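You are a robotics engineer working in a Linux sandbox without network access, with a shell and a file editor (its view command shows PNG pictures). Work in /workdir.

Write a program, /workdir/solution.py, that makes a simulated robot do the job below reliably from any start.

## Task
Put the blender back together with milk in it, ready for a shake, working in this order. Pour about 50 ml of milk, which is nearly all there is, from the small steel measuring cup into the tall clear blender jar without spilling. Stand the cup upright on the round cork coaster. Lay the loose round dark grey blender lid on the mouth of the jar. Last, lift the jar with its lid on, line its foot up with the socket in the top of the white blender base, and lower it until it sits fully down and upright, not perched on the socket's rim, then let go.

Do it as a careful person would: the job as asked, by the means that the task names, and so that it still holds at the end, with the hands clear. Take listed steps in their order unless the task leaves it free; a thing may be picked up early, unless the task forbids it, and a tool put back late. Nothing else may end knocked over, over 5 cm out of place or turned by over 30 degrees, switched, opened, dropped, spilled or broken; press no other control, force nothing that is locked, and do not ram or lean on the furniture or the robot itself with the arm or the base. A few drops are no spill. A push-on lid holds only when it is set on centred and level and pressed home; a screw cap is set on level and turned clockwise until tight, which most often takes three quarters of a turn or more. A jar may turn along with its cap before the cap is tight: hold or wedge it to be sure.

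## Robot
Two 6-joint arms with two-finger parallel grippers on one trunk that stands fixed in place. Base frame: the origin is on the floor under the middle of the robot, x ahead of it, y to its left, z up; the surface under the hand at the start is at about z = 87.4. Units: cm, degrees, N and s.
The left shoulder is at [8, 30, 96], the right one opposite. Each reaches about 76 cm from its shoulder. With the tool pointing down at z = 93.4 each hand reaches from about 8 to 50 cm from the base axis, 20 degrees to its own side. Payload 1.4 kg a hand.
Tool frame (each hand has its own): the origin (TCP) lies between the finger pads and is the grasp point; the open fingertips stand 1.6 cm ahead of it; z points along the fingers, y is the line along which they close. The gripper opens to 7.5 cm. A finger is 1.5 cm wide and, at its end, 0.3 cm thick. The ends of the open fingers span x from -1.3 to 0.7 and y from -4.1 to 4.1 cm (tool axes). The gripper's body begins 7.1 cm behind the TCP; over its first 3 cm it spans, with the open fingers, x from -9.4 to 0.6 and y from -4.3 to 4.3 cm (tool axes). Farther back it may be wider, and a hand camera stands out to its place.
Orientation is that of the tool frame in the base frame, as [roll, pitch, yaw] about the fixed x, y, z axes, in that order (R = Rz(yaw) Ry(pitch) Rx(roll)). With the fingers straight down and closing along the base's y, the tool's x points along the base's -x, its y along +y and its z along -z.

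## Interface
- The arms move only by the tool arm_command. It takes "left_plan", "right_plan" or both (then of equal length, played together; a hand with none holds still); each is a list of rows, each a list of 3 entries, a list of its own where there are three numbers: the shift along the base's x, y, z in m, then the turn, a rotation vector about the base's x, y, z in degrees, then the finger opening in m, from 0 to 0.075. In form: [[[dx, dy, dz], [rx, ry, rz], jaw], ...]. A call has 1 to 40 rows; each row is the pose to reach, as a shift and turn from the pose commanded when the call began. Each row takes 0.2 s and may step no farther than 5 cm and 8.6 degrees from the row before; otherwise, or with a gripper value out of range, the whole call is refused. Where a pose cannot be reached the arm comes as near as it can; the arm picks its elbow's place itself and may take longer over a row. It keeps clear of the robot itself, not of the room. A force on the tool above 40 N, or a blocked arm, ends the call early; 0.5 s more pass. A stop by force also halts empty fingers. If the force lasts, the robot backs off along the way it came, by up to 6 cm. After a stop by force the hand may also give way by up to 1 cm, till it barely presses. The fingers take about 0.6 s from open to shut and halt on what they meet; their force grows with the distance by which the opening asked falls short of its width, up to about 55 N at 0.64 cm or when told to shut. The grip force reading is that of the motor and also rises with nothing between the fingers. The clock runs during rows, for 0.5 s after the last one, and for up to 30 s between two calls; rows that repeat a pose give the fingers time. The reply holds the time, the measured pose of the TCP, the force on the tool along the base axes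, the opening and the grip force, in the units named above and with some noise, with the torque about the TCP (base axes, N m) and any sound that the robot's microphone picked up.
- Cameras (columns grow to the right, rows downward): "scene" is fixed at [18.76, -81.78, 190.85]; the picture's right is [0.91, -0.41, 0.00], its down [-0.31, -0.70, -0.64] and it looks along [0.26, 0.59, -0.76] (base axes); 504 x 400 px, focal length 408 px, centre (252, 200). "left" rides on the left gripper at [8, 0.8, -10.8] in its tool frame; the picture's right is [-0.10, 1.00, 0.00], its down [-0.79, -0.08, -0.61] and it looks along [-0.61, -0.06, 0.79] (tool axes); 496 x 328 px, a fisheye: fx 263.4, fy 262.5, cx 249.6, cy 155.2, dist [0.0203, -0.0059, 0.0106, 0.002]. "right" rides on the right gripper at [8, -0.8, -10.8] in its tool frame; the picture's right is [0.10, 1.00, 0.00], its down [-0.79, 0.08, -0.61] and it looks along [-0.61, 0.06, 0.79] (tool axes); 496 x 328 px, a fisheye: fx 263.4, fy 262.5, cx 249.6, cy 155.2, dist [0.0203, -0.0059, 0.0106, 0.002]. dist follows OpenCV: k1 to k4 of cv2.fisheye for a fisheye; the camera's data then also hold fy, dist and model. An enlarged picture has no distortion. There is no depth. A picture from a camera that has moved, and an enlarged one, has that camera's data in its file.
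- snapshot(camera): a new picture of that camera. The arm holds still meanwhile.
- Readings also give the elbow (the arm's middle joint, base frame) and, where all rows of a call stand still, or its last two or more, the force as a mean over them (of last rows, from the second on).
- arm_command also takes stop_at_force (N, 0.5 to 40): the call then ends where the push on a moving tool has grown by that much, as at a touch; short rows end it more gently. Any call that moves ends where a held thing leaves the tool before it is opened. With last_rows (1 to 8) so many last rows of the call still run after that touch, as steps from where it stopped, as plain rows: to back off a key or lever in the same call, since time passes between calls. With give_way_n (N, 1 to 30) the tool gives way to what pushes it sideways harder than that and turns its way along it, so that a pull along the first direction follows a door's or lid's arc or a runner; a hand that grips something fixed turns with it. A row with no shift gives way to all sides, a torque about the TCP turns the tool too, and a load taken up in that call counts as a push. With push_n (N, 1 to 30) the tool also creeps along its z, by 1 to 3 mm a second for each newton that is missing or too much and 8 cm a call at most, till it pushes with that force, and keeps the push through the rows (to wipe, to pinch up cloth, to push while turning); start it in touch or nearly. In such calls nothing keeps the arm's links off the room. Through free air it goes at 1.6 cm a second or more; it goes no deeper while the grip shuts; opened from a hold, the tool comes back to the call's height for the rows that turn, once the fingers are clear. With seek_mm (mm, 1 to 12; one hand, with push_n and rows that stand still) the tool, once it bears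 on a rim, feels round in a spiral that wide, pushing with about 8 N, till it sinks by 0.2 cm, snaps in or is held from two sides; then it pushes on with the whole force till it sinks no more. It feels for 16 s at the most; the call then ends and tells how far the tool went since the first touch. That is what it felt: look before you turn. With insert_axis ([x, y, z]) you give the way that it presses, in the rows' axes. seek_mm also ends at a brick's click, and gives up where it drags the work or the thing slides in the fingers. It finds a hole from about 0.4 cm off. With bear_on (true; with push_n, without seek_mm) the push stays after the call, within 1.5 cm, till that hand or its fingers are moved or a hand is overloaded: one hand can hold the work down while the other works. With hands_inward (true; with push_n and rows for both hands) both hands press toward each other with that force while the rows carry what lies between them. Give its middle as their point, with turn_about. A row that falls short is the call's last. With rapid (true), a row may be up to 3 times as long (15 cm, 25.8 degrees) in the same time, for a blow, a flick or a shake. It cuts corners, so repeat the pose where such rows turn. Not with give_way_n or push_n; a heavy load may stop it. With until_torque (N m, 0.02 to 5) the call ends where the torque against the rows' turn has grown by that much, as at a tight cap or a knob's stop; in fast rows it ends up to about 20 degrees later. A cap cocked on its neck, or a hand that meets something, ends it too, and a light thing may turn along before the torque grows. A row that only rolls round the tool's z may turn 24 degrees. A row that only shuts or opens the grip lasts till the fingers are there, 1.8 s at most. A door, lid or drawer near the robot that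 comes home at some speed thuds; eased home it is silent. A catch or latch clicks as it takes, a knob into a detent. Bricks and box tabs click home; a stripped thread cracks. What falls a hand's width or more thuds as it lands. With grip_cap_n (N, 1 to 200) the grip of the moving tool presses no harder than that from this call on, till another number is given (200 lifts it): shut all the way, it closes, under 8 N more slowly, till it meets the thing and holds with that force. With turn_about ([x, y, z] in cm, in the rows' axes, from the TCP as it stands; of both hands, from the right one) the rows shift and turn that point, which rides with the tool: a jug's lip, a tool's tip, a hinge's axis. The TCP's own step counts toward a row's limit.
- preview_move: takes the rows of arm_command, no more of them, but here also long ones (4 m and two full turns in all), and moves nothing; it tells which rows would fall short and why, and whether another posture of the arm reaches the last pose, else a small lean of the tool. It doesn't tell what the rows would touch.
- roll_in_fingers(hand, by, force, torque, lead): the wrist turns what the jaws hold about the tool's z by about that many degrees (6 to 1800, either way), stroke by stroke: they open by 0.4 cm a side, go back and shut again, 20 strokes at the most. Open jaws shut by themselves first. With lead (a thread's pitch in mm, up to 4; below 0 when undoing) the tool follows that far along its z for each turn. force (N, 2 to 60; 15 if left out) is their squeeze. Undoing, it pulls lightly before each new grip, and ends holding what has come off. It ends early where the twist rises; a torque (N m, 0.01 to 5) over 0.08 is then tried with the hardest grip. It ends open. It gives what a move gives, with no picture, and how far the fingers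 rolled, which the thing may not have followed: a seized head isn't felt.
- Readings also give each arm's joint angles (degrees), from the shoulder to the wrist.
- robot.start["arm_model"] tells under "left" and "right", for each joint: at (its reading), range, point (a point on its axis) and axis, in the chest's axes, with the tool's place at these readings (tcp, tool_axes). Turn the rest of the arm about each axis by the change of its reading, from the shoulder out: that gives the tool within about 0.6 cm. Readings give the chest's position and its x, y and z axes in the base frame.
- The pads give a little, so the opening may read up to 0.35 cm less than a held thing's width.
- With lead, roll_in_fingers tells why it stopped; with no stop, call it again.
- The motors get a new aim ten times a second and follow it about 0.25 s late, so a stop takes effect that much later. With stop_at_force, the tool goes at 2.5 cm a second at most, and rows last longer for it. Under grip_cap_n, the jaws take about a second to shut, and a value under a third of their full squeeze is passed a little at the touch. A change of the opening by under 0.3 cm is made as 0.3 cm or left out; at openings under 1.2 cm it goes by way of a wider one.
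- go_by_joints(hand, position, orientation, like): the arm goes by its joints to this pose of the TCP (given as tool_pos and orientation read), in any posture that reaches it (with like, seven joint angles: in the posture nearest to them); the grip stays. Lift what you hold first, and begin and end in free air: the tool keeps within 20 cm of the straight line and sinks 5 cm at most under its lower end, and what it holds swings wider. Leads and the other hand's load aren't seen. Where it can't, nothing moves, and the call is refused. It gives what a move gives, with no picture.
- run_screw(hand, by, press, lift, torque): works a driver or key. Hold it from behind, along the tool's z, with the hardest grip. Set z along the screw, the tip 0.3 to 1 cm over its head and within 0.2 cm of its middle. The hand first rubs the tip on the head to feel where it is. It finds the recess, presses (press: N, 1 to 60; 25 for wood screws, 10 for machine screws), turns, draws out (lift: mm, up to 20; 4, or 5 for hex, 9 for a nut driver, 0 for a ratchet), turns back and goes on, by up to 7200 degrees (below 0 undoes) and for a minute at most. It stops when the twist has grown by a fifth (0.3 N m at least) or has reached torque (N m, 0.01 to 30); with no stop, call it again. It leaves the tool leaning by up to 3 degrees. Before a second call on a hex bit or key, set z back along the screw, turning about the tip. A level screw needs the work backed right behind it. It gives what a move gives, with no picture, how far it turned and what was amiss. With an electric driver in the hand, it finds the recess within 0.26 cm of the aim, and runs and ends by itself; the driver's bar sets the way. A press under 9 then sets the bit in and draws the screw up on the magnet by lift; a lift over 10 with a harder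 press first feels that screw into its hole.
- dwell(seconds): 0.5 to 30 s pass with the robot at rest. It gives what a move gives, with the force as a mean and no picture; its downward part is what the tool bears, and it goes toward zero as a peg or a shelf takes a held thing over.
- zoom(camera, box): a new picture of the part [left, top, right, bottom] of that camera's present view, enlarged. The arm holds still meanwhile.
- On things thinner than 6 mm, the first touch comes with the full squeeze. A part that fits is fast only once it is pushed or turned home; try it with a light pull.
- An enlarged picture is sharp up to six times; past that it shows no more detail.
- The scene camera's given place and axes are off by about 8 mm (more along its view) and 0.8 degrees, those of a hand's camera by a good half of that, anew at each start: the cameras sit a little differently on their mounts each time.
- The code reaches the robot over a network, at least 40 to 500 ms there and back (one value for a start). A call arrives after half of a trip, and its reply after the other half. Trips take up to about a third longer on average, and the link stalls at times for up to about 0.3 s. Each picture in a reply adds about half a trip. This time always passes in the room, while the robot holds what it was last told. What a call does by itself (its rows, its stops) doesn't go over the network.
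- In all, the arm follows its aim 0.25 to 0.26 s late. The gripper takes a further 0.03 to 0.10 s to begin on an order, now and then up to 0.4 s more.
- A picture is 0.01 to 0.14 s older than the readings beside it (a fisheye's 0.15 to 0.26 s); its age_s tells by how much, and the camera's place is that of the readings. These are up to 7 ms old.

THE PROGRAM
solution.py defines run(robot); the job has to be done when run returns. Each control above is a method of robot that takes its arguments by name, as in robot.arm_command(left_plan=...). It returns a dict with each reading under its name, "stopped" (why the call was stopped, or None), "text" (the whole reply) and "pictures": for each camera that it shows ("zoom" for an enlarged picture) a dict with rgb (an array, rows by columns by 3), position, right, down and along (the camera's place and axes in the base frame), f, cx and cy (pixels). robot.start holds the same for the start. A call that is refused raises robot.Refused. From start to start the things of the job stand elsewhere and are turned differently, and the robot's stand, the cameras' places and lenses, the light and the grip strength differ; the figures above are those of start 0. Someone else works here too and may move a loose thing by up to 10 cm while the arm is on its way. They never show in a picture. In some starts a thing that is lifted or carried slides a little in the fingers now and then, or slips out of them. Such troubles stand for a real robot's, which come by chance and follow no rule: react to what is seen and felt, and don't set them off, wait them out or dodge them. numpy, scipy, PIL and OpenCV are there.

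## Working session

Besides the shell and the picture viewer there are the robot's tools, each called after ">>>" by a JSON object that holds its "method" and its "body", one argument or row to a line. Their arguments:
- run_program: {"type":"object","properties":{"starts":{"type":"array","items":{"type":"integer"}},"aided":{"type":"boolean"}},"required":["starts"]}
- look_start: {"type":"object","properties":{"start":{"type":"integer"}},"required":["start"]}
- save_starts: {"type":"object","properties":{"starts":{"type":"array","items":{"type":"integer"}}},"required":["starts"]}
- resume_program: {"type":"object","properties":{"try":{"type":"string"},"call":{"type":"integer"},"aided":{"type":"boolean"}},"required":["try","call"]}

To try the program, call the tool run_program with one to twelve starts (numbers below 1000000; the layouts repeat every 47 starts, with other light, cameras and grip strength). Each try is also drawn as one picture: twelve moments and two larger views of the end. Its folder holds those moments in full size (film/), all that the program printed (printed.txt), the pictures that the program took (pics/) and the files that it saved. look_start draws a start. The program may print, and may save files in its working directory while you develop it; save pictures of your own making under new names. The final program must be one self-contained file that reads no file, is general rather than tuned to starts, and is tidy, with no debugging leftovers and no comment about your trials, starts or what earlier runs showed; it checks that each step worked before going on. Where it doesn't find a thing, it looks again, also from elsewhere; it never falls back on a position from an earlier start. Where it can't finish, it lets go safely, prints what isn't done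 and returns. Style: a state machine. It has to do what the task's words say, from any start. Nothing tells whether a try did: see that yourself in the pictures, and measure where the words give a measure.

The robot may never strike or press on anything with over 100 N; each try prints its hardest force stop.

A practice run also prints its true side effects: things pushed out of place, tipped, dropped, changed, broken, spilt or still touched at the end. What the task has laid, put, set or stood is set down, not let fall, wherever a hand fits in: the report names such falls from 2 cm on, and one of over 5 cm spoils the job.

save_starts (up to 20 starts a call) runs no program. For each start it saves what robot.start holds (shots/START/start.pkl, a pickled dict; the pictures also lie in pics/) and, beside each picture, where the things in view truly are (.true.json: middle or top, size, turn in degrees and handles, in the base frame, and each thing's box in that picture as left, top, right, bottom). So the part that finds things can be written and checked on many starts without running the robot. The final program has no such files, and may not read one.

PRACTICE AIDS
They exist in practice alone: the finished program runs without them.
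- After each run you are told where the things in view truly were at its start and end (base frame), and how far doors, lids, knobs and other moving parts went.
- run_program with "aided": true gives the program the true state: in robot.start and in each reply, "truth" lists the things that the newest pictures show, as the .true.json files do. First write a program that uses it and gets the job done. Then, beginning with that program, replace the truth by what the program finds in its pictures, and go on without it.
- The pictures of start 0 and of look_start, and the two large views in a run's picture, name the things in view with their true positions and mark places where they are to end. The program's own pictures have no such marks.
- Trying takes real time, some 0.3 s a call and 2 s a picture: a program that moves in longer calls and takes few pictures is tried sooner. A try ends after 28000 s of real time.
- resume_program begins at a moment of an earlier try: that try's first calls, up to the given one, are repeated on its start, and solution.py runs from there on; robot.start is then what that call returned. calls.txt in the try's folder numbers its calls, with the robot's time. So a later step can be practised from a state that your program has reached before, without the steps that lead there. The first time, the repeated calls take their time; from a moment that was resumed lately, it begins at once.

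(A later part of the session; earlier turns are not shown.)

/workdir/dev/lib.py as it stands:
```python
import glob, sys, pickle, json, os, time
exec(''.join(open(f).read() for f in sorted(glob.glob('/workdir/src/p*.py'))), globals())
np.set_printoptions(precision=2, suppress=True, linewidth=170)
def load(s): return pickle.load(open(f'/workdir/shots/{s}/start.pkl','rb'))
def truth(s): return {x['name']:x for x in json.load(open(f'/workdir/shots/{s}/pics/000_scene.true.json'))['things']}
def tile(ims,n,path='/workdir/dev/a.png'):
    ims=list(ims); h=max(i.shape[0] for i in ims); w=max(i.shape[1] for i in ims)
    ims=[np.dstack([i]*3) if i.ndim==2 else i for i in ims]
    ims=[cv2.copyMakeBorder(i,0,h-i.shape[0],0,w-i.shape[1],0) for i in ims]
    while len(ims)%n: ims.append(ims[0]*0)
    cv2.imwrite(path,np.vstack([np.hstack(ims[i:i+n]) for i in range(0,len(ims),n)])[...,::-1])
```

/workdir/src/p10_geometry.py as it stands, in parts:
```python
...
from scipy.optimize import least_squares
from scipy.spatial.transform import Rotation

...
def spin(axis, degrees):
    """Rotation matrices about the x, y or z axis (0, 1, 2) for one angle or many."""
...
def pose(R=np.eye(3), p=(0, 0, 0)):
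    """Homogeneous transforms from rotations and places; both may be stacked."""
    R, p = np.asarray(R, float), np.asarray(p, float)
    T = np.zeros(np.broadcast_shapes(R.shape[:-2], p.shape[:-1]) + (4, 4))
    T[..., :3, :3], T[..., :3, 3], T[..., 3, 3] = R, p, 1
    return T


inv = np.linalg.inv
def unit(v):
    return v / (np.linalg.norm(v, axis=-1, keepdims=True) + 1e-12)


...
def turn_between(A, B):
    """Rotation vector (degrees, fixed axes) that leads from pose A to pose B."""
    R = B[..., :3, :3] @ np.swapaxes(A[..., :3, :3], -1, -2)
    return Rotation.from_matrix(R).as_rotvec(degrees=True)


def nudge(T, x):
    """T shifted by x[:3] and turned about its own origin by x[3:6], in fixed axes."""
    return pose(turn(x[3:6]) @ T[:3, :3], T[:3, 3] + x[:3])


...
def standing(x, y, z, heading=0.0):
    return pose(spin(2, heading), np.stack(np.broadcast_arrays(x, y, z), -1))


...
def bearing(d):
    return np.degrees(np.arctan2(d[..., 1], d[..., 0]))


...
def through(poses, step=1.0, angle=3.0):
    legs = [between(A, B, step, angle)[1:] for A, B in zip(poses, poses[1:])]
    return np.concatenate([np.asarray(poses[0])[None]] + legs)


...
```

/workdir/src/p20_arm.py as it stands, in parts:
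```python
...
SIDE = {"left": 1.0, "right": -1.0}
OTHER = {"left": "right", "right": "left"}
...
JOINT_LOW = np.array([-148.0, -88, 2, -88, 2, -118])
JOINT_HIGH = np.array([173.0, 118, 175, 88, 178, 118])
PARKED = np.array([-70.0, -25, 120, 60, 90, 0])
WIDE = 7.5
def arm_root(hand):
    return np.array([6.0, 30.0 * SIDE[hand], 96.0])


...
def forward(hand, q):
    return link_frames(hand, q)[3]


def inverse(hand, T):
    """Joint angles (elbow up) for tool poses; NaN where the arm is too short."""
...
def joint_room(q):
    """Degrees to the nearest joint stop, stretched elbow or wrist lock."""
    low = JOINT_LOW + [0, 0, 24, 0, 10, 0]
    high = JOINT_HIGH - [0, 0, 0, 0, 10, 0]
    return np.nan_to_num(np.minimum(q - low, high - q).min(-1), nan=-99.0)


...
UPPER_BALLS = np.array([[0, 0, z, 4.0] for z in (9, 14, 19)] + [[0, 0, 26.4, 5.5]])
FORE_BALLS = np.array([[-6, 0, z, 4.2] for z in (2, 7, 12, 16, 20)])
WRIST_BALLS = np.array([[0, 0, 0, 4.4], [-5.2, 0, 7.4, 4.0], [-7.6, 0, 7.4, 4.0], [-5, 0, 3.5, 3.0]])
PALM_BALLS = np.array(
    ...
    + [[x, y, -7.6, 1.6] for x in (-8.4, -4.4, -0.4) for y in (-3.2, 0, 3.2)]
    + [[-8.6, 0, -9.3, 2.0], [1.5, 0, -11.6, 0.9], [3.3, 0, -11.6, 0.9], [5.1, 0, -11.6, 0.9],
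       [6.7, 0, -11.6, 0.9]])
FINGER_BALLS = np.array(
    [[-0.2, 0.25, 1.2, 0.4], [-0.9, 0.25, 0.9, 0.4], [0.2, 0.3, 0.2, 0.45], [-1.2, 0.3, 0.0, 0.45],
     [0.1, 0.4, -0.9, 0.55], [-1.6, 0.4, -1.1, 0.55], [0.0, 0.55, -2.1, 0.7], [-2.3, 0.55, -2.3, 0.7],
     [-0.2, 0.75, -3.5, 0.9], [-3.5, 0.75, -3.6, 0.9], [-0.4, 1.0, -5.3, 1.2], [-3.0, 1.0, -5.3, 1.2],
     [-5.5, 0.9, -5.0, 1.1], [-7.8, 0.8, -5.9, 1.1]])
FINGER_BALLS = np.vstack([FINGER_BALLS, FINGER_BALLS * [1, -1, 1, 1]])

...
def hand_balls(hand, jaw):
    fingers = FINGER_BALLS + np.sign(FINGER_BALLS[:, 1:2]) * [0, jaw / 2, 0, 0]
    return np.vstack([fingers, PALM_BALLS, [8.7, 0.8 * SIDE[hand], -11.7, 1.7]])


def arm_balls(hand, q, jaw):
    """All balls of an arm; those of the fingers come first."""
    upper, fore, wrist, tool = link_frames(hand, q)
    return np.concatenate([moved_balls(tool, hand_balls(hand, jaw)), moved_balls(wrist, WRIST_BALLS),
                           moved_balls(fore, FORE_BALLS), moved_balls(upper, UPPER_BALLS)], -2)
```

View /workdir/dev/a.png

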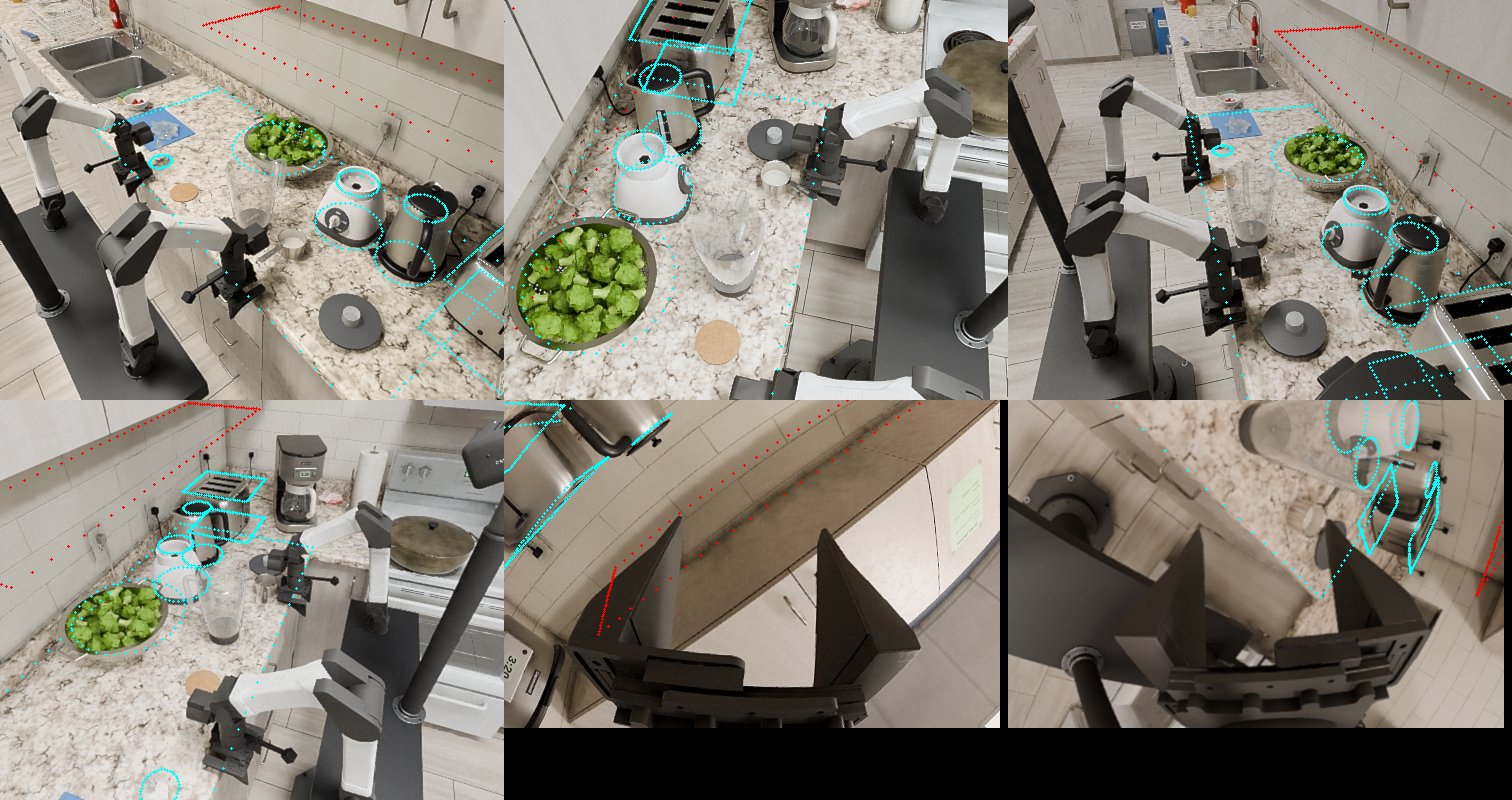

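```bash
cd /workdir/src; python3 - <<'E'
s=open('p20_arm.py').read()
s=s.replace("low = JOINT_LOW + [0, 0, 24, 0, 10, 0]","low = JOINT_LOW + [0, 0, 32, 0, 10, 0]")
s=s.replace("PARKED = np.array([-70.0, -25, 120, 60, 90, 0])","PARKED = np.array([-60.0, -35, 125, 68, 90, 0])")
s=s.replace("[-5.2, 0, 7.4, 4.0], [-7.6, 0, 7.4, 4.0], [-5, 0, 3.5, 3.0]])","[-5.2, 0, 7, 4.2], [-7.6, 0, 7, 4.5], [-5, 0, 3, 3.4]])")
s=s.replace("[[-8.6, 0, -9.3, 2.0], [1.5, 0, -11.6, 0.9], [3.3, 0, -11.6, 0.9], [5.1, 0, -11.6, 0.9],\n       [6.7, 0, -11.6, 0.9]])","[[-8.6, 0, -9.3, 2.0]] + [[x, 0, -12.3, 1.1] for x in (0.5, 2.5, 4.5, 6.5)])")
a=s.index("FINGER_BALLS = np.array("); b=s.index("FINGER_BALLS = np.vstack")
s=s[:a]+'''FINGER_BALLS = np.array(
    [[0.3, 0.15, 1.2, 0.4], [-0.8, 0.15, 1.1, 0.4], [0.3, 0.2, 0.1, 0.45], [-1.2, 0.2, 0.0, 0.45],
     [0.2, 0.3, -1.0, 0.55], [-1.7, 0.3, -1.1, 0.55], [0.0, 0.4, -2.2, 0.7], [-2.4, 0.4, -2.3, 0.7],
     [-0.2, 0.7, -3.6, 0.9], [-3.6, 0.6, -3.6, 0.9], [-0.3, 1.1, -5.1, 1.1], [0.0, 1.7, -6.3, 0.9],
     [-3.0, 1.0, -5.5, 1.3], [-5.5, 0.8, -5.0, 1.1], [-7.8, 0.8, -6.0, 1.1]])
'''+s[b:]
s=s.replace("[8.7, 0.8 * SIDE[hand], -11.7, 1.7]","[8.7, 0.8 * SIDE[hand], -11.9, 1.8]")
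open('p20_arm.py','w').write(s)
E
cat > p30_room.py <<'E'
# ---------------------------------------------------------------- the things and the room

# A thing's frame lies in the middle of its underside, with x toward its handle.
# The base's frame lies on the counter under its socket.
COUNTER = 91.4
CUP_RIM, CUP_HEIGHT, CUP_HANDLE_END, CUP_HANDLE_WIDTH = 3.9, 5.2, 12.6, 2.0
JAR_RIM, JAR_HEIGHT, FOOT, FOOT_HEIGHT = 7.2, 22.0, 4.8, 3.0
JAR_HANDLE = np.array([[7.0, 0, 20.1], [9.8, 0, 19.9], [11.1, 0, 19.2], [11.5, 0, 17.8],
                       [10.7, 0, 9.0], [9.8, 0, 7.9], [6.0, 0, 7.0]])
TUBE = 0.82
LID_RIM, LID_PLUG, LID_TOP, KNOB, KNOB_TOP = 7.5, 1.0, 1.8, 2.0, 4.2
COASTER_RIM, COASTER_TOP = 4.8, 0.5
SOCKET_INNER, SOCKET_OUTER, SOCKET_FLOOR, SOCKET_RIM = 5.1, 5.75, 13.5, 16.5
LID_ON_JAR = pose(p=(0, 0, JAR_HEIGHT - LID_PLUG))

# Cones are (lower radius, upper radius, lower z, upper z); a wall is an open cone;
# a tube is a line of points with a radius.
SHAPES = {
    "cup": {"cones": [(3.75, CUP_RIM, 0, CUP_HEIGHT)],
            "tube": (np.array([[4.5, 0, 5.0], [11.7, 0, 5.0]]), 1.0)},
    "jar": {"cones": [(FOOT, FOOT, 0, FOOT_HEIGHT), (5.9, 6.8, 4, 16)],
            "walls": [(6.7, 7.1, 16, JAR_HEIGHT)], "tube": (JAR_HANDLE, TUBE)},
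    "lid": {"cones": [(LID_RIM, LID_RIM, 0, LID_TOP)],
            "tube": (np.array([[0, 0, 2.0], [0, 0, 2.4]]), KNOB)},
    "coaster": {"cones": [(COASTER_RIM, COASTER_RIM, 0, COASTER_TOP)]},
    "base": {"cones": [(12.5, 12.5, 0, 8.5), (10, 7.3, 8.5, SOCKET_FLOOR)],
             "walls": [(5.6, 5.6, SOCKET_FLOOR, SOCKET_RIM)]},
}

# Furniture and appliances to keep clear of, from the base's frame: boxes as
# (x, x, y, y, z, z) and upright drums as (x, y, radius, height).
COUNTER_EDGE, STRIP_RIGHT, STRIP_LEFT = -40.0, -39.0, 60.0
WORKTOPS = np.array([[COUNTER_EDGE - 0.5, 99, -200, 200, -99, 0], [-200, 99, -200, STRIP_RIGHT, -99, 0.5]])
FURNITURE = np.array([[-12, 99, -200, 200, 51, 200], [-13, 99, -200, -32, 0, 22],
                      [-200, 99, -200, -47, 0, 17], [-46, 99, -200, -48, 0, 40],
                      [-36, 99, STRIP_LEFT, 200, 0, 9]])
APPLIANCES = np.array([[0, -20.5, 10.5, 25], [-7, -23, 5, 22], [1, 31, 16.5, 19]])
TRUNK = np.array([[-20, 13, -39, 39, 0, 90], [-9, 2, -5, 5, 0, 250],
                  [0, 12, 24, 36, 0, 100], [0, 12, -36, -24, 0, 100]])


def rounded(*excess):
    """Distance to a solid from how far a point lies beyond it along each of its axes."""
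    outside = np.sqrt(sum(np.maximum(e, 0) ** 2 for e in excess))
    return outside + np.minimum(np.maximum.reduce(excess), 0)


def box_distance(X, boxes):
    return np.minimum.reduce([rounded(*[np.maximum(b[2 * i] - X[..., i], X[..., i] - b[2 * i + 1])
                                        for i in range(3)]) for b in boxes])


def shape_distance(name, X, with_handle=True):
    shape, r, z = SHAPES[name], np.hypot(X[..., 0], X[..., 1]), X[..., 2]
    found = []
    for kind in ("cones", "walls"):
        for r0, r1, z0, z1 in shape.get(kind, ()):
            out = r - np.interp(z, [z0, z1], [r0, r1])
            found.append(rounded(out if kind == "cones" else np.abs(out) - 0.15, np.maximum(z0 - z, z - z1)))
    if with_handle and "tube" in shape:
        points, radius = shape["tube"]
        for a, d in zip(points, np.diff(points, axis=0)):
            t = np.clip((X - a) @ d / (d @ d), 0, 1)
            found.append(np.linalg.norm(X - a - t[..., None] * d, axis=-1) - radius)
    return np.minimum.reduce(found)


def ring(radius, z, n=48):
    a = np.arange(n) * 2 * np.pi / n
    return np.c_[radius * np.cos(a), radius * np.sin(a), np.full(n, z)]


def along(points, step):
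    """Evenly spaced points on a line through the given ones."""
    s = np.r_[0, np.cumsum(np.linalg.norm(np.diff(points, axis=0), axis=1))]
    t = np.linspace(0, s[-1], int(s[-1] / step) + 2)
    return np.stack([np.interp(t, s, c) for c in np.transpose(points)], -1)


def skin_of(name):
    """Small balls on the surface of a thing."""
    shape, parts = SHAPES[name], []
    for r0, r1, z0, z1 in shape["cones"] + shape.get("walls", []):
        for r, z in along([[r0, z0], [r1, z1]], 5.0):
            parts.append(np.c_[ring(r, z, 14), np.zeros(14)])
    parts.append(np.c_[ring(shape["cones"][0][0] / 2, 0, 6), np.zeros(6)])
    if "tube" in shape:
        line = along(shape["tube"][0], 2.5)
        parts.append(np.c_[line, np.full(len(line), shape["tube"][1])])
    return np.vstack(parts)


SKIN = {name: skin_of(name) for name in SHAPES}


def ball_gap(A, B):
    """Least gap between two sets of balls; either may be stacked."""
    a, b = A[..., :3], B[..., :3]
    square = (a * a).sum(-1)[..., None] + (b * b).sum(-1)[..., None, :] - 2 * a @ np.swapaxes(b, -1, -2)
    return (np.sqrt(np.maximum(square, 0)) - A[..., 3:] - B[..., None, :, 3]).min((-1, -2))


def room_gap(balls, things, worktop=True):
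    """Least gap of balls (..., n, 4) from the things and the kitchen."""
    X, found = balls[..., :3], []
    for name, T in things.items():
        found.append(shape_distance(name, (X - T[:3, 3]) @ T[:3, :3]))
    if "base" in things:
        L = X - things["base"][:3, 3]
        found.append(box_distance(L, np.vstack([FURNITURE, WORKTOPS]) if worktop else FURNITURE))
        found += [rounded(np.hypot(L[..., 0] - x, L[..., 1] - y) - r, L[..., 2] - h) for x, y, r, h in APPLIANCES]
    else:
        found.append(box_distance(X, [[30, 200, -200, 200, 0, COUNTER + 24]]))
    return (np.minimum.reduce(found) - balls[..., 3]).min(-1)


def without(things, *names):
    return {name: T for name, T in things.items() if name not in names}


E
cat > p40_routes.py <<'E'
# ---------------------------------------------------------------- routes

TRAVEL_GAP = 1.8


def arm_gap(hand, q, jaw, things, others=None):
    """Least gap of an arm from the room, the trunk, itself and the balls in others."""
    balls = arm_balls(hand, q, jaw)
    outer = balls[..., :-len(FORE_BALLS) - len(UPPER_BALLS), :]
    gaps = [room_gap(balls, things), (box_distance(outer[..., :3], TRUNK) - outer[..., 3]).min(-1),
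            ball_gap(outer[..., :-len(WRIST_BALLS), :], balls[..., -len(UPPER_BALLS):, :])]
    if others is not None:
        gaps.append(ball_gap(balls, others) - 2.0)
    return np.minimum.reduce(gaps)


def find_route(start, goal, scale, spread, gap_of, rng):
    """States that lead from start to goal around obstacles, by a lazily checked road map.

    The gap that is asked for grows from what the two ends have to TRAVEL_GAP.
    """
    ends = np.array([start, goal])
    at_ends = gap_of(ends) - 0.15

    def free(states):
        far = np.linalg.norm((states[:, None] - ends) / scale, axis=-1)
        return gap_of(states) > np.minimum(TRAVEL_GAP, (at_ends + 0.12 * far).min(1))

    def leg(a, b):
        return np.linspace(a, b, int(np.abs((b - a) / scale).max()) + 2)

    if free(leg(start, goal)).all():
        return leg(start, goal)
    for wider in (1.0, 1.6, 2.4):
        t = np.clip(rng.uniform(-0.2, 1.2, (700, 1)), 0, 1)
        nodes = start + t * (goal - start) + wider * spread * rng.normal(size=(700, 6)) * rng.random((700, 1))
        nodes = np.vstack([ends, nodes[free(nodes)][:130]])
        cost = np.linalg.norm((nodes[:, None] - nodes) / scale, axis=-1) + 3.0
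        checked = {}
        for _ in range(350):
            length, before = dijkstra(cost, indices=0, return_predecessors=True)
            if length[1] > 1e5:
                break
            chain = [1]
            while chain[0]:
                chain.insert(0, before[chain[0]])
            for i, j in zip(chain, chain[1:]):
                if (i, j) not in checked:
                    checked[i, j] = checked[j, i] = free(leg(nodes[i], nodes[j])).all()
                if not checked[i, j]:
                    cost[i, j] = cost[j, i] = 1e6
                    break
            else:
                return np.vstack([start] + [leg(nodes[i], nodes[j])[1:] for i, j in zip(chain, chain[1:])])
    return None


def empty_route(hand, start, goal, jaw, things, others, rng):
    """Tool poses that take an empty hand from one posture to another, or None."""
    def gap_of(q):
        within = ((q > JOINT_LOW + 2) & (q < JOINT_HIGH - 2)).all(-1) & (joint_room(q) > min(room, 2.0))
        return np.where(within, arm_gap(hand, q, jaw, things, others), -99)

    room = joint_room(np.array([start, goal])).min() - 0.5
    states = find_route(start, goal, np.array([1.5, 1.5, 2, 3, 4, 6]), np.array([20, 25, 25, 25, 25, 35]),
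                        gap_of, rng)
    return None if states is None else forward(hand, states)


E
sed -i 's/^from scipy.spatial.transform import Rotation/from scipy.sparse.csgraph import dijkstra\nfrom scipy.spatial.transform import Rotation/' p10_geometry.py
cat > p50_camera.py <<'E'
# ---------------------------------------------------------------- pictures


class View:
    """A picture with its lens and the pose T of its camera (x right, y down, z along)."""

    def __init__(self, picture, T=None):
        self.rgb = np.ascontiguousarray(picture["rgb"])
        self.grey = cv2.cvtColor(self.rgb, cv2.COLOR_RGB2GRAY).astype(np.float32)
        u, _, vt = np.linalg.svd(np.array([picture["right"], picture["down"], picture["along"]]).T)
        self.T = pose(u @ vt, picture["position"]) if T is None else T
        self.focal = np.array([picture["f"], picture.get("fy", picture["f"])])
        self.centre = np.array([picture["cx"], picture["cy"]]) - 0.5
        self.fisheye = np.array(picture["dist"]) if picture.get("model") == "fisheye" else None
        self.size = np.array(self.grey.shape[::-1])
        self.hiding = np.zeros((0, 4))

    @property
    def eye(self):
        return self.T[:3, 3]

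    def _stretch(self, angle):
        return 1 + np.polyval(np.r_[self.fisheye[::-1], 0], angle * angle)

    def project(self, X, T=None):
        T = self.T if T is None else T
        d = (X - T[..., None, :3, 3]) @ T[..., :3, :3] if T.ndim > 2 else (X - T[:3, 3]) @ T[:3, :3]
        if self.fisheye is None:
            return d[..., :2] / np.maximum(d[..., 2:], 1e-3) * self.focal + self.centre
        r = np.hypot(d[..., 0], d[..., 1]) + 1e-9
        angle = np.minimum(np.arctan2(r, d[..., 2]), 1.6)
        return d[..., :2] * (angle * self._stretch(angle) / r)[..., None] * self.focal + self.centre

    def inside(self, uv, border=2):
        return ((uv > border) & (uv < self.size - 1 - border)).all(-1)

    def sample(self, image, uv):
        """The image, interpolated at pixel places of any shape."""
        flat = uv.reshape(-1, 2).astype(np.float32)
        padded = np.vstack([flat, np.zeros((-len(flat) % 1024, 2), np.float32)]).reshape(-1, 1024, 2)
        values = cv2.remap(image, padded, None, cv2.INTER_LINEAR, borderMode=cv2.BORDER_REPLICATE)
        return values.reshape((-1,) + image.shape[2:])[:len(flat)].reshape(uv.shape[:-1] + image.shape[2:])


def hidden(eye, X, balls, margin=0.3):
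    """Which of the points X (n, 3) lie behind one of the balls, seen from the eye."""
    far = np.linalg.norm(X - eye, axis=-1, keepdims=True)
    c = balls[:, :3] - eye
    depth = (X - eye) / far @ c.T
    aside = (c * c).sum(-1) - depth ** 2
    return ((depth > 0.5) & (depth < far) & (aside < (balls[:, 3] + margin) ** 2)).any(-1)


class CounterMap:
    """The counter's grain seen from above by the scene camera; hand pictures are located on it."""

    CELL = 0.125
    CORNER = np.array([28.0, -80.0])
    GRID = np.dstack(np.meshgrid(np.arange(28, 84, CELL), np.arange(-80, 52, CELL), COUNTER))

    def __init__(self, views):
        grey, self.known = np.zeros(self.GRID.shape[:2], np.float32), np.zeros(self.GRID.shape[:2], bool)
        for view in views:
            top, seen = self._from_above(view)
            grey[seen] = top[seen]
            self.known |= seen
        self.grain = self._grain(grey, self.known)
        self.sift = cv2.SIFT_create(contrastThreshold=0.03)
        self.spots, self.marks = self._features(self.grain, self.known)

    def _points(self, cells):
        return np.c_[np.asarray(cells) * self.CELL + self.CORNER, np.full(len(cells), COUNTER)]

    def _from_above(self, view):
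        uv = view.project(self.GRID).astype(np.float32)
        top = cv2.remap(view.grey, uv, None, cv2.INTER_CUBIC)
        d = self.GRID - view.eye
        pixel = (d * d).sum(-1) / np.abs(d[..., 2]) / view.focal[0]
        return top, view.inside(uv) & (pixel < 0.55) & (top > 0.3 * np.percentile(view.grey, 80))

    @staticmethod
    def _grain(grey, seen):
        weight, log = seen.astype(np.float32), np.log(np.maximum(grey, 8))
        mean = cv2.GaussianBlur(log * weight, (0, 0), 12) / (cv2.GaussianBlur(weight, (0, 0), 12) + 1e-6)
        return np.clip(128 + 260 * cv2.GaussianBlur((log - mean) * weight, (0, 0), 1.2), 0, 255).astype(np.uint8)

    def _features(self, grain, seen):
        keys, marks = self.sift.detectAndCompute(grain, cv2.erode(seen.astype(np.uint8), np.ones((7, 7))))
        return np.array([k.pt for k in keys]), marks

    def _feature_pairs(self, view):
        top, seen = self._from_above(view)
        spots, marks = self._features(self._grain(top, seen), seen)
        if len(spots) < 12:
            return [], []
        near = cdist(spots, self.spots) < 12 / self.CELL
        unlike = cdist(marks, self.marks) + 1e4 * ~near
        best, rows = np.argsort(unlike, 1)[:, :2], np.arange(len(spots))
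        good = unlike[rows, best[:, 0]] < 0.85 * unlike[rows, best[:, 1]]
        if good.sum() < 12:
            return [], []
        a, b = spots[good], self.spots[best[good, 0]]
        agree = cv2.findHomography(a, b, cv2.RANSAC, 3.0, maxIters=5000)[1].ravel() > 0
        return a[agree], b[agree]

    def _patch_pairs(self, view, half=12, search=5):
        top, seen = self._from_above(view)
        grain, wide = self._grain(top, seen), half + search
        usable = cv2.blur((seen & self.known).astype(np.float32), (2 * half + 1,) * 2) > 0.95
        a, b = [], []
        for y, x in np.argwhere(usable[wide:-wide:half, wide:-wide:half]) * half + wide:
            c = cv2.matchTemplate(self.grain[y - wide:y + wide + 1, x - wide:x + wide + 1],
                                  grain[y - half:y + half + 1, x - half:x + half + 1], cv2.TM_CCOEFF_NORMED)
            _, best, _, (i, j) = cv2.minMaxLoc(c)
            if best < 0.8 or min(i, j) == 0 or max(i, j) == 2 * search:
                continue
            c = c[j - 1:j + 2, i - 1:i + 2]
            mixed = (c[2, 2] + c[0, 0] - c[2, 0] - c[0, 2]) / 4
            curve = np.array([[c[1, 2] + c[1, 0] - 2 * best, mixed], [mixed, c[2, 1] + c[0, 1] - 2 * best]])
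            if np.linalg.eigvalsh(curve).max() < -0.01:
                slope = np.array([c[1, 2] - c[1, 0], c[2, 1] - c[0, 1]]) / 2
                a.append([x, y])
                b.append(np.array([x + i - search, y + j - search]) - np.linalg.solve(curve, slope))
        return a, b

    def locate(self, view, rough):
        """Corrects view.T by the grain. Gives the matched pixels and places, or None."""
        first = view.T
        for pairs in [self._feature_pairs] * rough + [self._patch_pairs] * 2:
            a, b = pairs(view)
            if len(a) < 20:
                view.T = first
                return None
            uv, X, T = view.project(self._points(a)), self._points(b), view.T
            fit = least_squares(lambda x: (view.project(X, nudge(T, x)) - uv).ravel(), np.zeros(6),
                                loss="cauchy", f_scale=0.5)
            view.T = nudge(T, fit.x)
        good = np.linalg.norm(fit.fun.reshape(-1, 2), axis=1) < 1.0
        if good.sum() < 45:
            view.T = first
            return None
        return uv[good], X[good]


E
sed -i 's/^from scipy.spatial.transform import Rotation/from scipy.spatial.distance import cdist\nfrom scipy.spatial.transform import Rotation/' p10_geometry.py
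cat > ../dev/x_common.py <<'E'

import pickle, time
np.set_printoptions(precision=2, suppress=True, linewidth=170)
def true_things(truth):
    t = {x['name']: x for x in truth}; out = {}
    def frame(x, off, handle):
        c = np.array(x['centre']); d = unit(np.array(x['handles'][0])[:2]-c[:2]) if handle else np.zeros(2)
        return standing(c[0]-off*d[0], c[1]-off*d[1], x['foot_top_z'][0], (x['yaw']+handle-360) if handle else 0)
    if 'measuring cup' in t: out['cup'] = frame(t['measuring cup'], 4.35, 360)
    if 'blender jar' in t: out['jar'] = frame(t['blender jar'], 2.6, 180)
    if 'blender jar lid' in t: out['lid'] = frame(t['blender jar lid'], 0, 0)
    if 'cork coaster' in t: out['coaster'] = frame(t['cork coaster'], 0, 0)
    if 'blender base jar seat' in t: out['base'] = standing(*t['blender base jar seat']['top'][:2], COUNTER)
    return out
E
cat > ../dev/e3.py <<'E'

def read_pose(r, h): return pose(Rotation.from_euler('xyz', r[h+'_orientation'], degrees=True).as_matrix(), r[h+'_tool_pos'])
def run(robot):
    rng = np.random.default_rng(0); things = true_things(robot.start['truth']); log = [('start', robot.start)]
    st = {'r': robot.start}; cmd = {h: read_pose(robot.start, h) for h in SIDE}; moves = []
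    mounts = {h: inv(read_pose(robot.start, h))@View(robot.start['pictures'][h]).T for h in SIDE}
    def play(h, Ts):
        keep = [0]
        for i in range(1, len(Ts)):
            if i == len(Ts)-1 or np.linalg.norm(Ts[i+1][:3, 3]-Ts[keep[-1]][:3, 3]) > 4.2 or np.linalg.norm(turn_between(Ts[keep[-1]], Ts[i+1])) > 8: keep.append(i)
        Ts = through(list(Ts[keep]), 4.4, 8.2)[1:]; Ts = np.concatenate([Ts, Ts[-1:]]); T0 = read_pose(st['r'], h)
        for i in range(0, len(Ts), 40):
            part = Ts[i:i+40]
            st['r'] = r = robot.arm_command(**{h+'_plan': [[((T[:3, 3]-T0[:3, 3])/100).tolist(), turn_between(T0, T).tolist(), 0.075] for T in part]})
            cmd[h] = nudge(cmd[h], np.r_[part[-1][:3, 3]-T0[:3, 3], turn_between(T0, part[-1])]); T0 = part[-1]
            short = 'out of reach' in r['text']
            if r['stopped'] or short: print(r['stopped'], [l for l in r['text'].split('\n') if 'reach' in l])
            moves.append((h, cmd[h], read_pose(r, h), inverse(h, Ts[max(i+len(part)-3, 0)]), short, r[h+'_contact_force']))
    def go(h, q):
        o = OTHER[h]; Ts = empty_route(h, inverse(h, read_pose(st['r'], h)), q, WIDE, things, arm_balls(o, inverse(o, read_pose(st['r'], o)), WIDE), rng)
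        if Ts is None: print('no route'); return False
        play(h, Ts); return True
    for h in SIDE: go(h, PARKED)
    log.append(('scene', robot.snapshot(camera='scene'))); sv = View(robot.start['pictures']['scene']); b = things['base'][:3, 3]
    for dy in (-24, 4, 34):
        u, v = sv.project(b+[-24, dy, 0]); hh = 75; w = 94; u = min(max(u, w), 504-w); v = min(max(v, hh), 400-hh)
        log.append(('map', robot.zoom(camera='scene', box=[int(u-w), int(v-hh), int(u+w), int(v+hh)])))
    for h in SIDE:
        q = rng.uniform(JOINT_LOW, JOINT_HIGH, (200000, 6)); q[:, 0] = rng.uniform(-30, 60, len(q)); q = q[joint_room(q) > 8]
        C = forward(h, q)@mounts[h]; a = C[:, :3, :3]@unit(np.array([0, -.25, 1.])); high = C[:, 2, 3]-COUNTER; g = C[:, :3, 3]-a*(high/a[:, 2])[:, None]-b
        q = q[(a[:, 2] < -0.55) & (high > 15) & (g[:, 0] > -34) & (g[:, 0] < -18) & (g[:, 1] > -25) & (g[:, 1] < 45)]
        q = q[arm_gap(h, q, WIDE, things) > 4]; print(h, len(q))
        for k in q[:12]:
            if go(h, k): log.append(('hand', {**st['r'], **robot.snapshot(camera=h)}))
        go(h, PARKED)
    pickle.dump((log, moves), open('log.pkl', 'wb'))
E
cd ..; cat src/p*.py dev/x_common.py dev/e3.py > solution.py; python3 -c "import solution"
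```

```text
(no output)
```

>>> {"method": "run_program", "body": {
  "starts": [4,9,12],
  "aided": true
}}

```text
start 4: the program ran to its end; ended at 132 s after 57 calls; force stops 0; side effects: none; picture: runs/008_start4/film.png
truly, at the start (base frame, cm): measuring cup middle [51.2, -21.0, 94.0], turned -3.0 degrees; blender jar middle [50.9, -1.4, 102.4], turned 88.0 degrees; cork coaster middle [49.8, 24.1, 91.6], turned 127.0 degrees; blender jar lid middle [50.0, -40.0, 93.5], turned -180.0 degrees; blender base jar seat top [76.5, -16.5, 104.9], turned -80.0 degrees; knotted salt sachet middle [47.5, 48.5, 95.5], turned 180.0 degrees; blender base dial middle [66.7, -18.2, 98.4], turned to 0.0 degrees (shut 0.0, open 140.0); kettle switch middle [69.4, -31.0, 95.2], turned to 0.0 degrees (shut 0.0, open 14.0); pot cupboard right door middle [39.9, 37.1, 48.7], turned to 0.0 degrees (shut 0.0, open 100.0); broccoli floret middle [70.2, 20.8, 100.8], turned -107.0 degrees; broccoli floret middle [68.2, 18.7, 105.2], turned -104.0 degrees; broccoli floret middle [68.3, 15.1, 101.3], turned -31.0 degrees; breakfast top drawer middle [57.8, -1.7, 70.4], slid to 0.0 (shut 0.0, open 40.0); crumpled freezer bag middle [57.0, 64.0, 93.1], turned 180.0 degrees
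truly, at the end (base frame, cm): measuring cup middle [51.2, -21.0, 94.0], turned -3.0 degrees; blender jar middle [50.9, -1.4, 102.4], turned 88.0 degrees; cork coaster middle [49.8, 24.1, 91.6], turned 127.0 degrees; blender jar lid middle [50.0, -40.0, 93.5], turned -180.0 degrees; blender base jar seat top [76.5, -16.5, 104.9], turned -80.0 degrees; aluminium dutch pot middle [-7.3, -66.5, 97.7], turned -155.0 degrees; aluminium dutch pot lid middle [-7.3, -66.5, 104.8], turned -155.0 degrees; coffee maker brew button middle [41.0, -70.0, 118.6], slid to -0.0 (shut 0.0, open 0.3)
truly, parts that move: blender base dial turns from 0 (shut) to 140 (open) degrees: 0 at the start, 0 to 0 on the way, 0 at the end; kettle switch turns from 0 (shut) to 14 (open) degrees: 0 at the start, 0 to 0 on the way, 0 at the end; pot cupboard right door turns from 0 (shut) to 100 (open) degrees: 0 at the start, 0 to 0 on the way, 0 at the end; breakfast top drawer slides from 0 (shut) to 400 (open) mm: 0 at the start, 0 to 0 on the way, 0 at the end; coffee maker brew button slides from 0 (shut) to 3 (open) mm: -0 at the start, -0 to -0 on the way, -0 at the end; kettle lid turns from 0 (shut) to 82 (open) degrees: -0 at the start, -0 to -0 on the way, -0 at the end; toaster lever slides from 0 (shut) to 74 (open) mm: -0 at the start, -0 to -0 on the way, -0 at the end
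left 206
right 259

start 9: the program ran to its end; ended at 124 s after 56 calls; force stops 0; side effects: none; picture: runs/008_start9/film.png
truly, at the start (base frame, cm): measuring cup middle [42.9, -26.9, 94.0], turned 40.0 degrees; blender jar middle [39.7, -6.4, 102.4], turned -16.0 degrees; cork coaster middle [36.6, 18.7, 91.6], turned 131.0 degrees; blender jar lid middle [45.0, -45.0, 93.5], turned -180.0 degrees; blender base jar seat top [71.5, -21.5, 104.9], turned -80.0 degrees; knotted salt sachet middle [42.5, 43.5, 95.5], turned 180.0 degrees; broccoli floret middle [63.2, 13.7, 105.2], turned -104.0 degrees; crumpled freezer bag middle [52.0, 59.0, 93.1], turned 180.0 degrees; broccoli floret middle [63.3, 10.1, 101.3], turned -31.0 degrees; coffee carafe middle [41.1, -81.3, 104.2], turned 138.0 degrees; broccoli floret middle [69.1, 16.6, 102.7], turned 177.0 degrees; small cutting board middle [51.0, 63.5, 91.6], turned -180.0 degrees; broccoli floret middle [67.5, 11.4, 103.8], turned 90.0 degrees; broccoli floret middle [65.0, 5.7, 98.8], turned 165.0 degrees; broccoli floret middle [66.2, 6.6, 103.2], turned -129.0 degrees; kettle switch middle [64.4, -36.0, 95.2], turned to 0.0 degrees (shut 0.0, open 14.0)
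truly, at the end (base frame, cm): measuring cup middle [42.9, -26.9, 94.0], turned 40.0 degrees; blender jar middle [39.7, -6.4, 102.4], turned -16.0 degrees; cork coaster middle [36.6, 18.7, 91.6], turned 131.0 degrees; blender jar lid middle [45.0, -45.0, 93.5], turned -180.0 degrees; blender base jar seat top [71.5, -21.5, 104.9], turned -80.0 degrees; knotted salt sachet middle [42.5, 43.5, 95.5], turned 180.0 degrees; aluminium dutch pot lid middle [-12.3, -71.5, 104.8], turned -155.0 degrees; aluminium dutch pot middle [-12.3, -71.5, 97.7], turned -155.0 degrees; crumpled freezer bag middle [52.0, 59.0, 93.1], turned 180.0 degrees; small cutting board middle [51.0, 63.5, 91.6], turned -180.0 degrees
truly, parts that move: kettle switch turns from 0 (shut) to 14 (open) degrees: 0 at the start, 0 to 0 on the way, 0 at the end; blender base dial turns from 0 (shut) to 140 (open) degrees: 0 at the start, 0 to 0 on the way, 0 at the end; coffee maker brew button slides from 0 (shut) to 3 (open) mm: -0 at the start, -0 to -0 on the way, -0 at the end; kettle lid turns from 0 (shut) to 82 (open) degrees: -0 at the start, -0 to -0 on the way, -0 at the end; toaster cancel button slides from 0 (shut) to 2 (open) mm: -0 at the start, -0 to -0 on the way, -0 at the end
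left 196
right 191

start 12: the program ran to its end; ended at 133 s after 56 calls; force stops 0; side effects: none; picture: runs/008_start12/film.png
truly, at the start (base frame, cm): measuring cup middle [41.9, -29.1, 94.0], turned -75.0 degrees; blender jar middle [45.0, -10.8, 102.4], turned -2.0 degrees; cork coaster middle [49.9, 5.8, 91.6], turned -148.0 degrees; blender jar lid middle [50.0, -50.0, 93.5], turned -180.0 degrees; blender base jar seat top [76.5, -26.5, 104.9], turned -80.0 degrees; knotted salt sachet middle [47.5, 38.5, 95.5], turned 180.0 degrees; crumpled freezer bag middle [57.0, 54.0, 93.1], turned 180.0 degrees; small cutting board middle [56.0, 58.5, 91.6], turned -180.0 degrees; blender base dial middle [66.7, -28.2, 98.4], turned to 0.0 degrees (shut 0.0, open 140.0); kettle switch middle [69.4, -41.0, 95.2], turned to 0.0 degrees (shut 0.0, open 14.0); pot cupboard right door middle [39.9, 27.1, 48.7], turned to 0.0 degrees (shut 0.0, open 100.0); breakfast top drawer middle [57.8, -11.7, 70.4], slid to 0.0 (shut 0.0, open 40.0)
truly, at the end (base frame, cm): measuring cup middle [41.9, -29.1, 94.0], turned -75.0 degrees; blender jar middle [45.0, -10.8, 102.4], turned -2.0 degrees; cork coaster middle [49.9, 5.8, 91.6], turned -148.0 degrees; blender jar lid middle [50.0, -50.0, 93.5], turned -180.0 degrees; blender base jar seat top [76.5, -26.5, 104.9], turned -80.0 degrees; knotted salt sachet middle [47.5, 38.5, 95.5], turned 180.0 degrees; aluminium dutch pot lid middle [-7.3, -76.5, 104.8], turned -155.0 degrees; aluminium dutch pot middle [-7.3, -76.5, 97.7], turned -155.0 degrees
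truly, parts that move: blender base dial turns from 0 (shut) to 140 (open) degrees: 0 at the start, 0 to 0 on the way, 0 at the end; kettle switch turns from 0 (shut) to 14 (open) degrees: 0 at the start, 0 to 0 on the way, 0 at the end; pot cupboard right door turns from 0 (shut) to 100 (open) degrees: 0 at the start, 0 to 0 on the way, 0 at the end; breakfast top drawer slides from 0 (shut) to 400 (open) mm: 0 at the start, 0 to 0 on the way, 0 at the end; kettle lid turns from 0 (shut) to 82 (open) degrees: -0 at the start, -0 to -0 on the way, -0 at the end; toaster cancel button slides from 0 (shut) to 2 (open) mm: -0 at the start, -0 to -0 on the way, -0 at the end; coffee maker brew button slides from 0 (shut) to 3 (open) mm: -0 at the start, -0 to -0 on the way, -0 at the end; toaster browning dial turns from 0 (shut) to 250 (open) degrees: 100 at the start, 100 to 100 on the way, 100 at the end
left 160
right 186
```

```bash
cd /workdir/dev; cat > b1.py <<'E'
from lib import *
exec(open('x_common.py').read())
def read_pose(r, h): return pose(Rotation.from_euler('xyz', r[h+'_orientation'], degrees=True).as_matrix(), r[h+'_tool_pos'])
def circle(v,c,r,sign,chan):
    c=np.array(c,float)
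    for it,w in enumerate((2.5,1.0,0.4,0.3)):
        n=ring(1,0,90); s=np.linspace(-w,w,61); X=c+n[:,None]*(r+s)[None,:,None]
        p=v.sample(chan,v.project(X)); g=sign*np.gradient(cv2.GaussianBlur(p,(0,0),1.2),axis=1); k=g.argmax(1)
        far=n[:,:2]@unit(c[:2]-v.eye[:2])>-0.1
        f=least_squares(lambda x:(n[:,:2]@x-s[k])[far],[0,0],loss='cauchy',f_scale=0.05 if it>1 else 0.3); c[:2]+=f.x
    return c
out={}
for s in (4,9,12):
    log,moves=pickle.load(open(f'/workdir/runs/008_start{s}/log.pkl','rb')); st=log[0][1]; th=true_things(st['truth'])
    maps=[View(r['pictures']['zoom']) for t,r in log if t=='map']; S0=maps[0].T; cm=CounterMap(maps); shots=[]
    for t,r in log:
        if t!='hand': continue
        h=list(r['pictures'])[0]; v=View(r['pictures'][h]); o=cm.locate(v,True)
        if o is None: print('fail',s,h); continue
        k=np.linspace(0,len(o[0])-1,min(len(o[0]),80)).astype(int); shots.append((h,r,v,o[0][k],(o[1][k]-S0[:3,3])@S0[:3,:3]))
    def pts(S,d): d=d@S[:3,:3].T; return S[:3,3]+d*((COUNTER-S[2,3])/d[:,2:])
    def poses(S):
        fs=[least_squares(lambda x:(v.project(pts(S,d),nudge(v.T,x))-uv).ravel(),np.zeros(6),method='lm') for h,r,v,uv,d in shots]
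        return np.concatenate([f.fun for f in fs]),[nudge(a[2].T,f.x) for a,f in zip(shots,fs)]
    f=least_squares(lambda x:poses(nudge(S0,[0,0,0,x[0],x[1],0]))[0],[0,0],diff_step=1e-3,x_scale=1,loss='soft_l1',f_scale=0.3,jac=lambda x:np.stack([(poses(nudge(S0,[0,0,0,*(x+e),0]))[0]-poses(nudge(S0,[0,0,0,*x,0]))[0])/0.02 for e in np.eye(2)*0.02],1),max_nfev=6)
    S=nudge(S0,[0,0,0,*f.x,0]); cams=poses(S)[1]
    for v in maps: v.T=S
    a=circle(maps[0],th['lid'][:3,3]+[0,0,1.8],7.47,1,maps[0].grey)
    rgb=maps[2].rgb.astype(np.float32); b=circle(maps[2],th['coaster'][:3,3]+[0,0,.5],4.8,-1,rgb[...,0]-rgb[...,2])
    A,B=th['lid'][:3,3],th['coaster'][:3,3]; sc=np.linalg.norm((B-A)[:2])/np.linalg.norm((b-a)[:2]); R=spin(2,bearing(B-A)-bearing(b-a))
    a[2]=COUNTER; fix=lambda C:pose(R@C[:3,:3],A+sc*R@(C[:3,3]-a))
    print(s,'tilt',f.x,'scale',sc,'yaw',bearing(B-A)-bearing(b-a),'scene shift',fix(S)[:3,3]-S0[:3,3])
    out[s]=({h:inv(read_pose(st,h))@View(st['pictures'][h]).T for h in SIDE},[(x[0],inverse(x[0],read_pose(x[1],x[0])),fix(C),x[1]) for x,C in zip(shots,cams)],moves)
pickle.dump(out,open('b1.pkl','wb'))
E
python3 b1.py; cat > b2.py <<'E'
from lib import *
out=pickle.load(open('b1.pkl','rb'))
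for s,(mounts,shots,moves) in out.items():
  for h in SIDE:
    q=np.array([x[1] for x in shots if x[0]==h]); C=np.array([x[2] for x in shots if x[0]==h])
    for use in (0,1):
        def res(x):
            B=nudge(np.eye(4),x[12:18]*use); P=pose(p=arm_root(h))
            M=P@B@inv(P)@forward(h,q+x[:6])@nudge(mounts[h],x[6:12])
            return np.r_[(np.c_[(C[:,:3,3]-M[:,:3,3])/0.07,turn_between(M,C)/0.15]).ravel(),x/np.r_[[3]*6,[.5]*6,[1]*6]]
        f=least_squares(res,np.zeros(18)); e=f.fun[:-18].reshape(-1,6)*([.07]*3+[.15]*3)
        print(s,h,len(q),'rms',e.std(0),'off',f.x[:6],'mount',f.x[6:12],f.x[12:] if use else '')
E
python3 b2.py
```

```text
4 tilt [0.   0.22] scale 0.9859569981164396 yaw -0.2914174911878291 scene shift [-0.21 -1.02 -1.41]
fail 9 left
9 tilt [0.2  0.43] scale 0.9963924606445761 yaw 0.4868954257057396 scene shift [-0.52  1.   -0.37]
12 tilt [ 0.2  -0.31] scale 1.0010036781042255 yaw 0.614748657529347 scene shift [-1.13  0.22  0.1 ]
4 left 12 rms [0.31 0.3  0.27 0.37 0.46 0.16] off [ 0.37 -1.9   2.71 -4.05 -1.28 -3.35] mount [ 0.62 -0.46 -1.84 -0.16  0.33  0.2 ] 
4 left 12 rms [0.12 0.07 0.05 0.13 0.26 0.17] off [-0.71  0.36 -0.49 -2.57 -2.12 -3.89] mount [ 0.39 -0.45 -1.01 -0.41  0.31  0.21] [-1.39 -0.02 -0.24  0.18 -0.66  0.08]
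4 right 12 rms [0.17 0.09 0.15 0.27 0.31 0.17] off [-1.23  0.31 -0.22  1.17 -2.71 -0.05] mount [-0.46  0.2   0.26  0.03 -0.16 -0.04] 
4 right 12 rms [0.08 0.07 0.06 0.11 0.28 0.15] off [-0.56  0.84 -0.84  1.65 -2.7   0.75] mount [-0.28  0.11  0.1  -0.11 -0.23  0.  ] [ 0.45 -0.45 -0.52 -0.42 -0.84 -0.06]
9 left 11 rms [0.06 0.17 0.17 0.17 0.1  0.18] off [-0.74  1.57 -1.49  2.36 -1.13 -5.5 ] mount [ 0.41  0.16 -0.18  0.06  0.44  0.12] 
9 left 11 rms [0.04 0.06 0.04 0.15 0.07 0.19] off [-0.44  0.07  0.37  2.21 -1.24 -5.2 ] mount [ 0.4   0.12 -0.47  0.08  0.41  0.12] [ 0.94 -0.18 -0.16  0.12 -0.29  0.05]
9 right 12 rms [0.14 0.11 0.08 0.31 0.27 0.22] off [ 0.75 -0.2  -0.2   0.74  1.99  0.48] mount [ 0.3   0.01  0.13 -0.2  -0.42  0.01] 
9 right 12 rms [0.08 0.06 0.06 0.17 0.28 0.2 ] off [ 0.37  0.67 -1.32  1.56  1.56  0.51] mount [ 0.42  0.04 -0.08 -0.11 -0.54  0.  ] [ 0.25  0.04 -0.66 -0.23 -0.7   0.04]
12 left 12 rms [0.29 0.3  0.37 0.4  0.4  0.45] off [ 2.8  -1.65  1.9  -3.72  3.34  0.02] mount [ 0.48  0.13 -1.18  0.56 -0.29 -0.02] 
12 left 12 rms [0.08 0.07 0.09 0.09 0.07 0.14] off [ 0.24  0.67 -0.54 -3.18  1.58 -1.28] mount [ 0.14  0.08 -0.47 -0.19  0.2   0.02] [-1.75 -0.19  0.19  0.23 -0.63 -0.03]
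12 right 12 rms [0.26 0.4  0.25 0.27 0.49 0.26] off [-1.21 -1.44  1.62 -2.51 -1.8   1.35] mount [ 0.31 -0.57 -0.33  0.46  0.1   0.16] 
12 right 12 rms [0.1  0.11 0.09 0.23 0.39 0.19] off [-0.42  0.66 -1.4  -1.1  -1.55  2.05] mount [ 0.12 -0.6   0.65  0.14 -0.03  0.18] [-1.17 -0.62 -0.25 -0.38 -0.51 -0.05]
```

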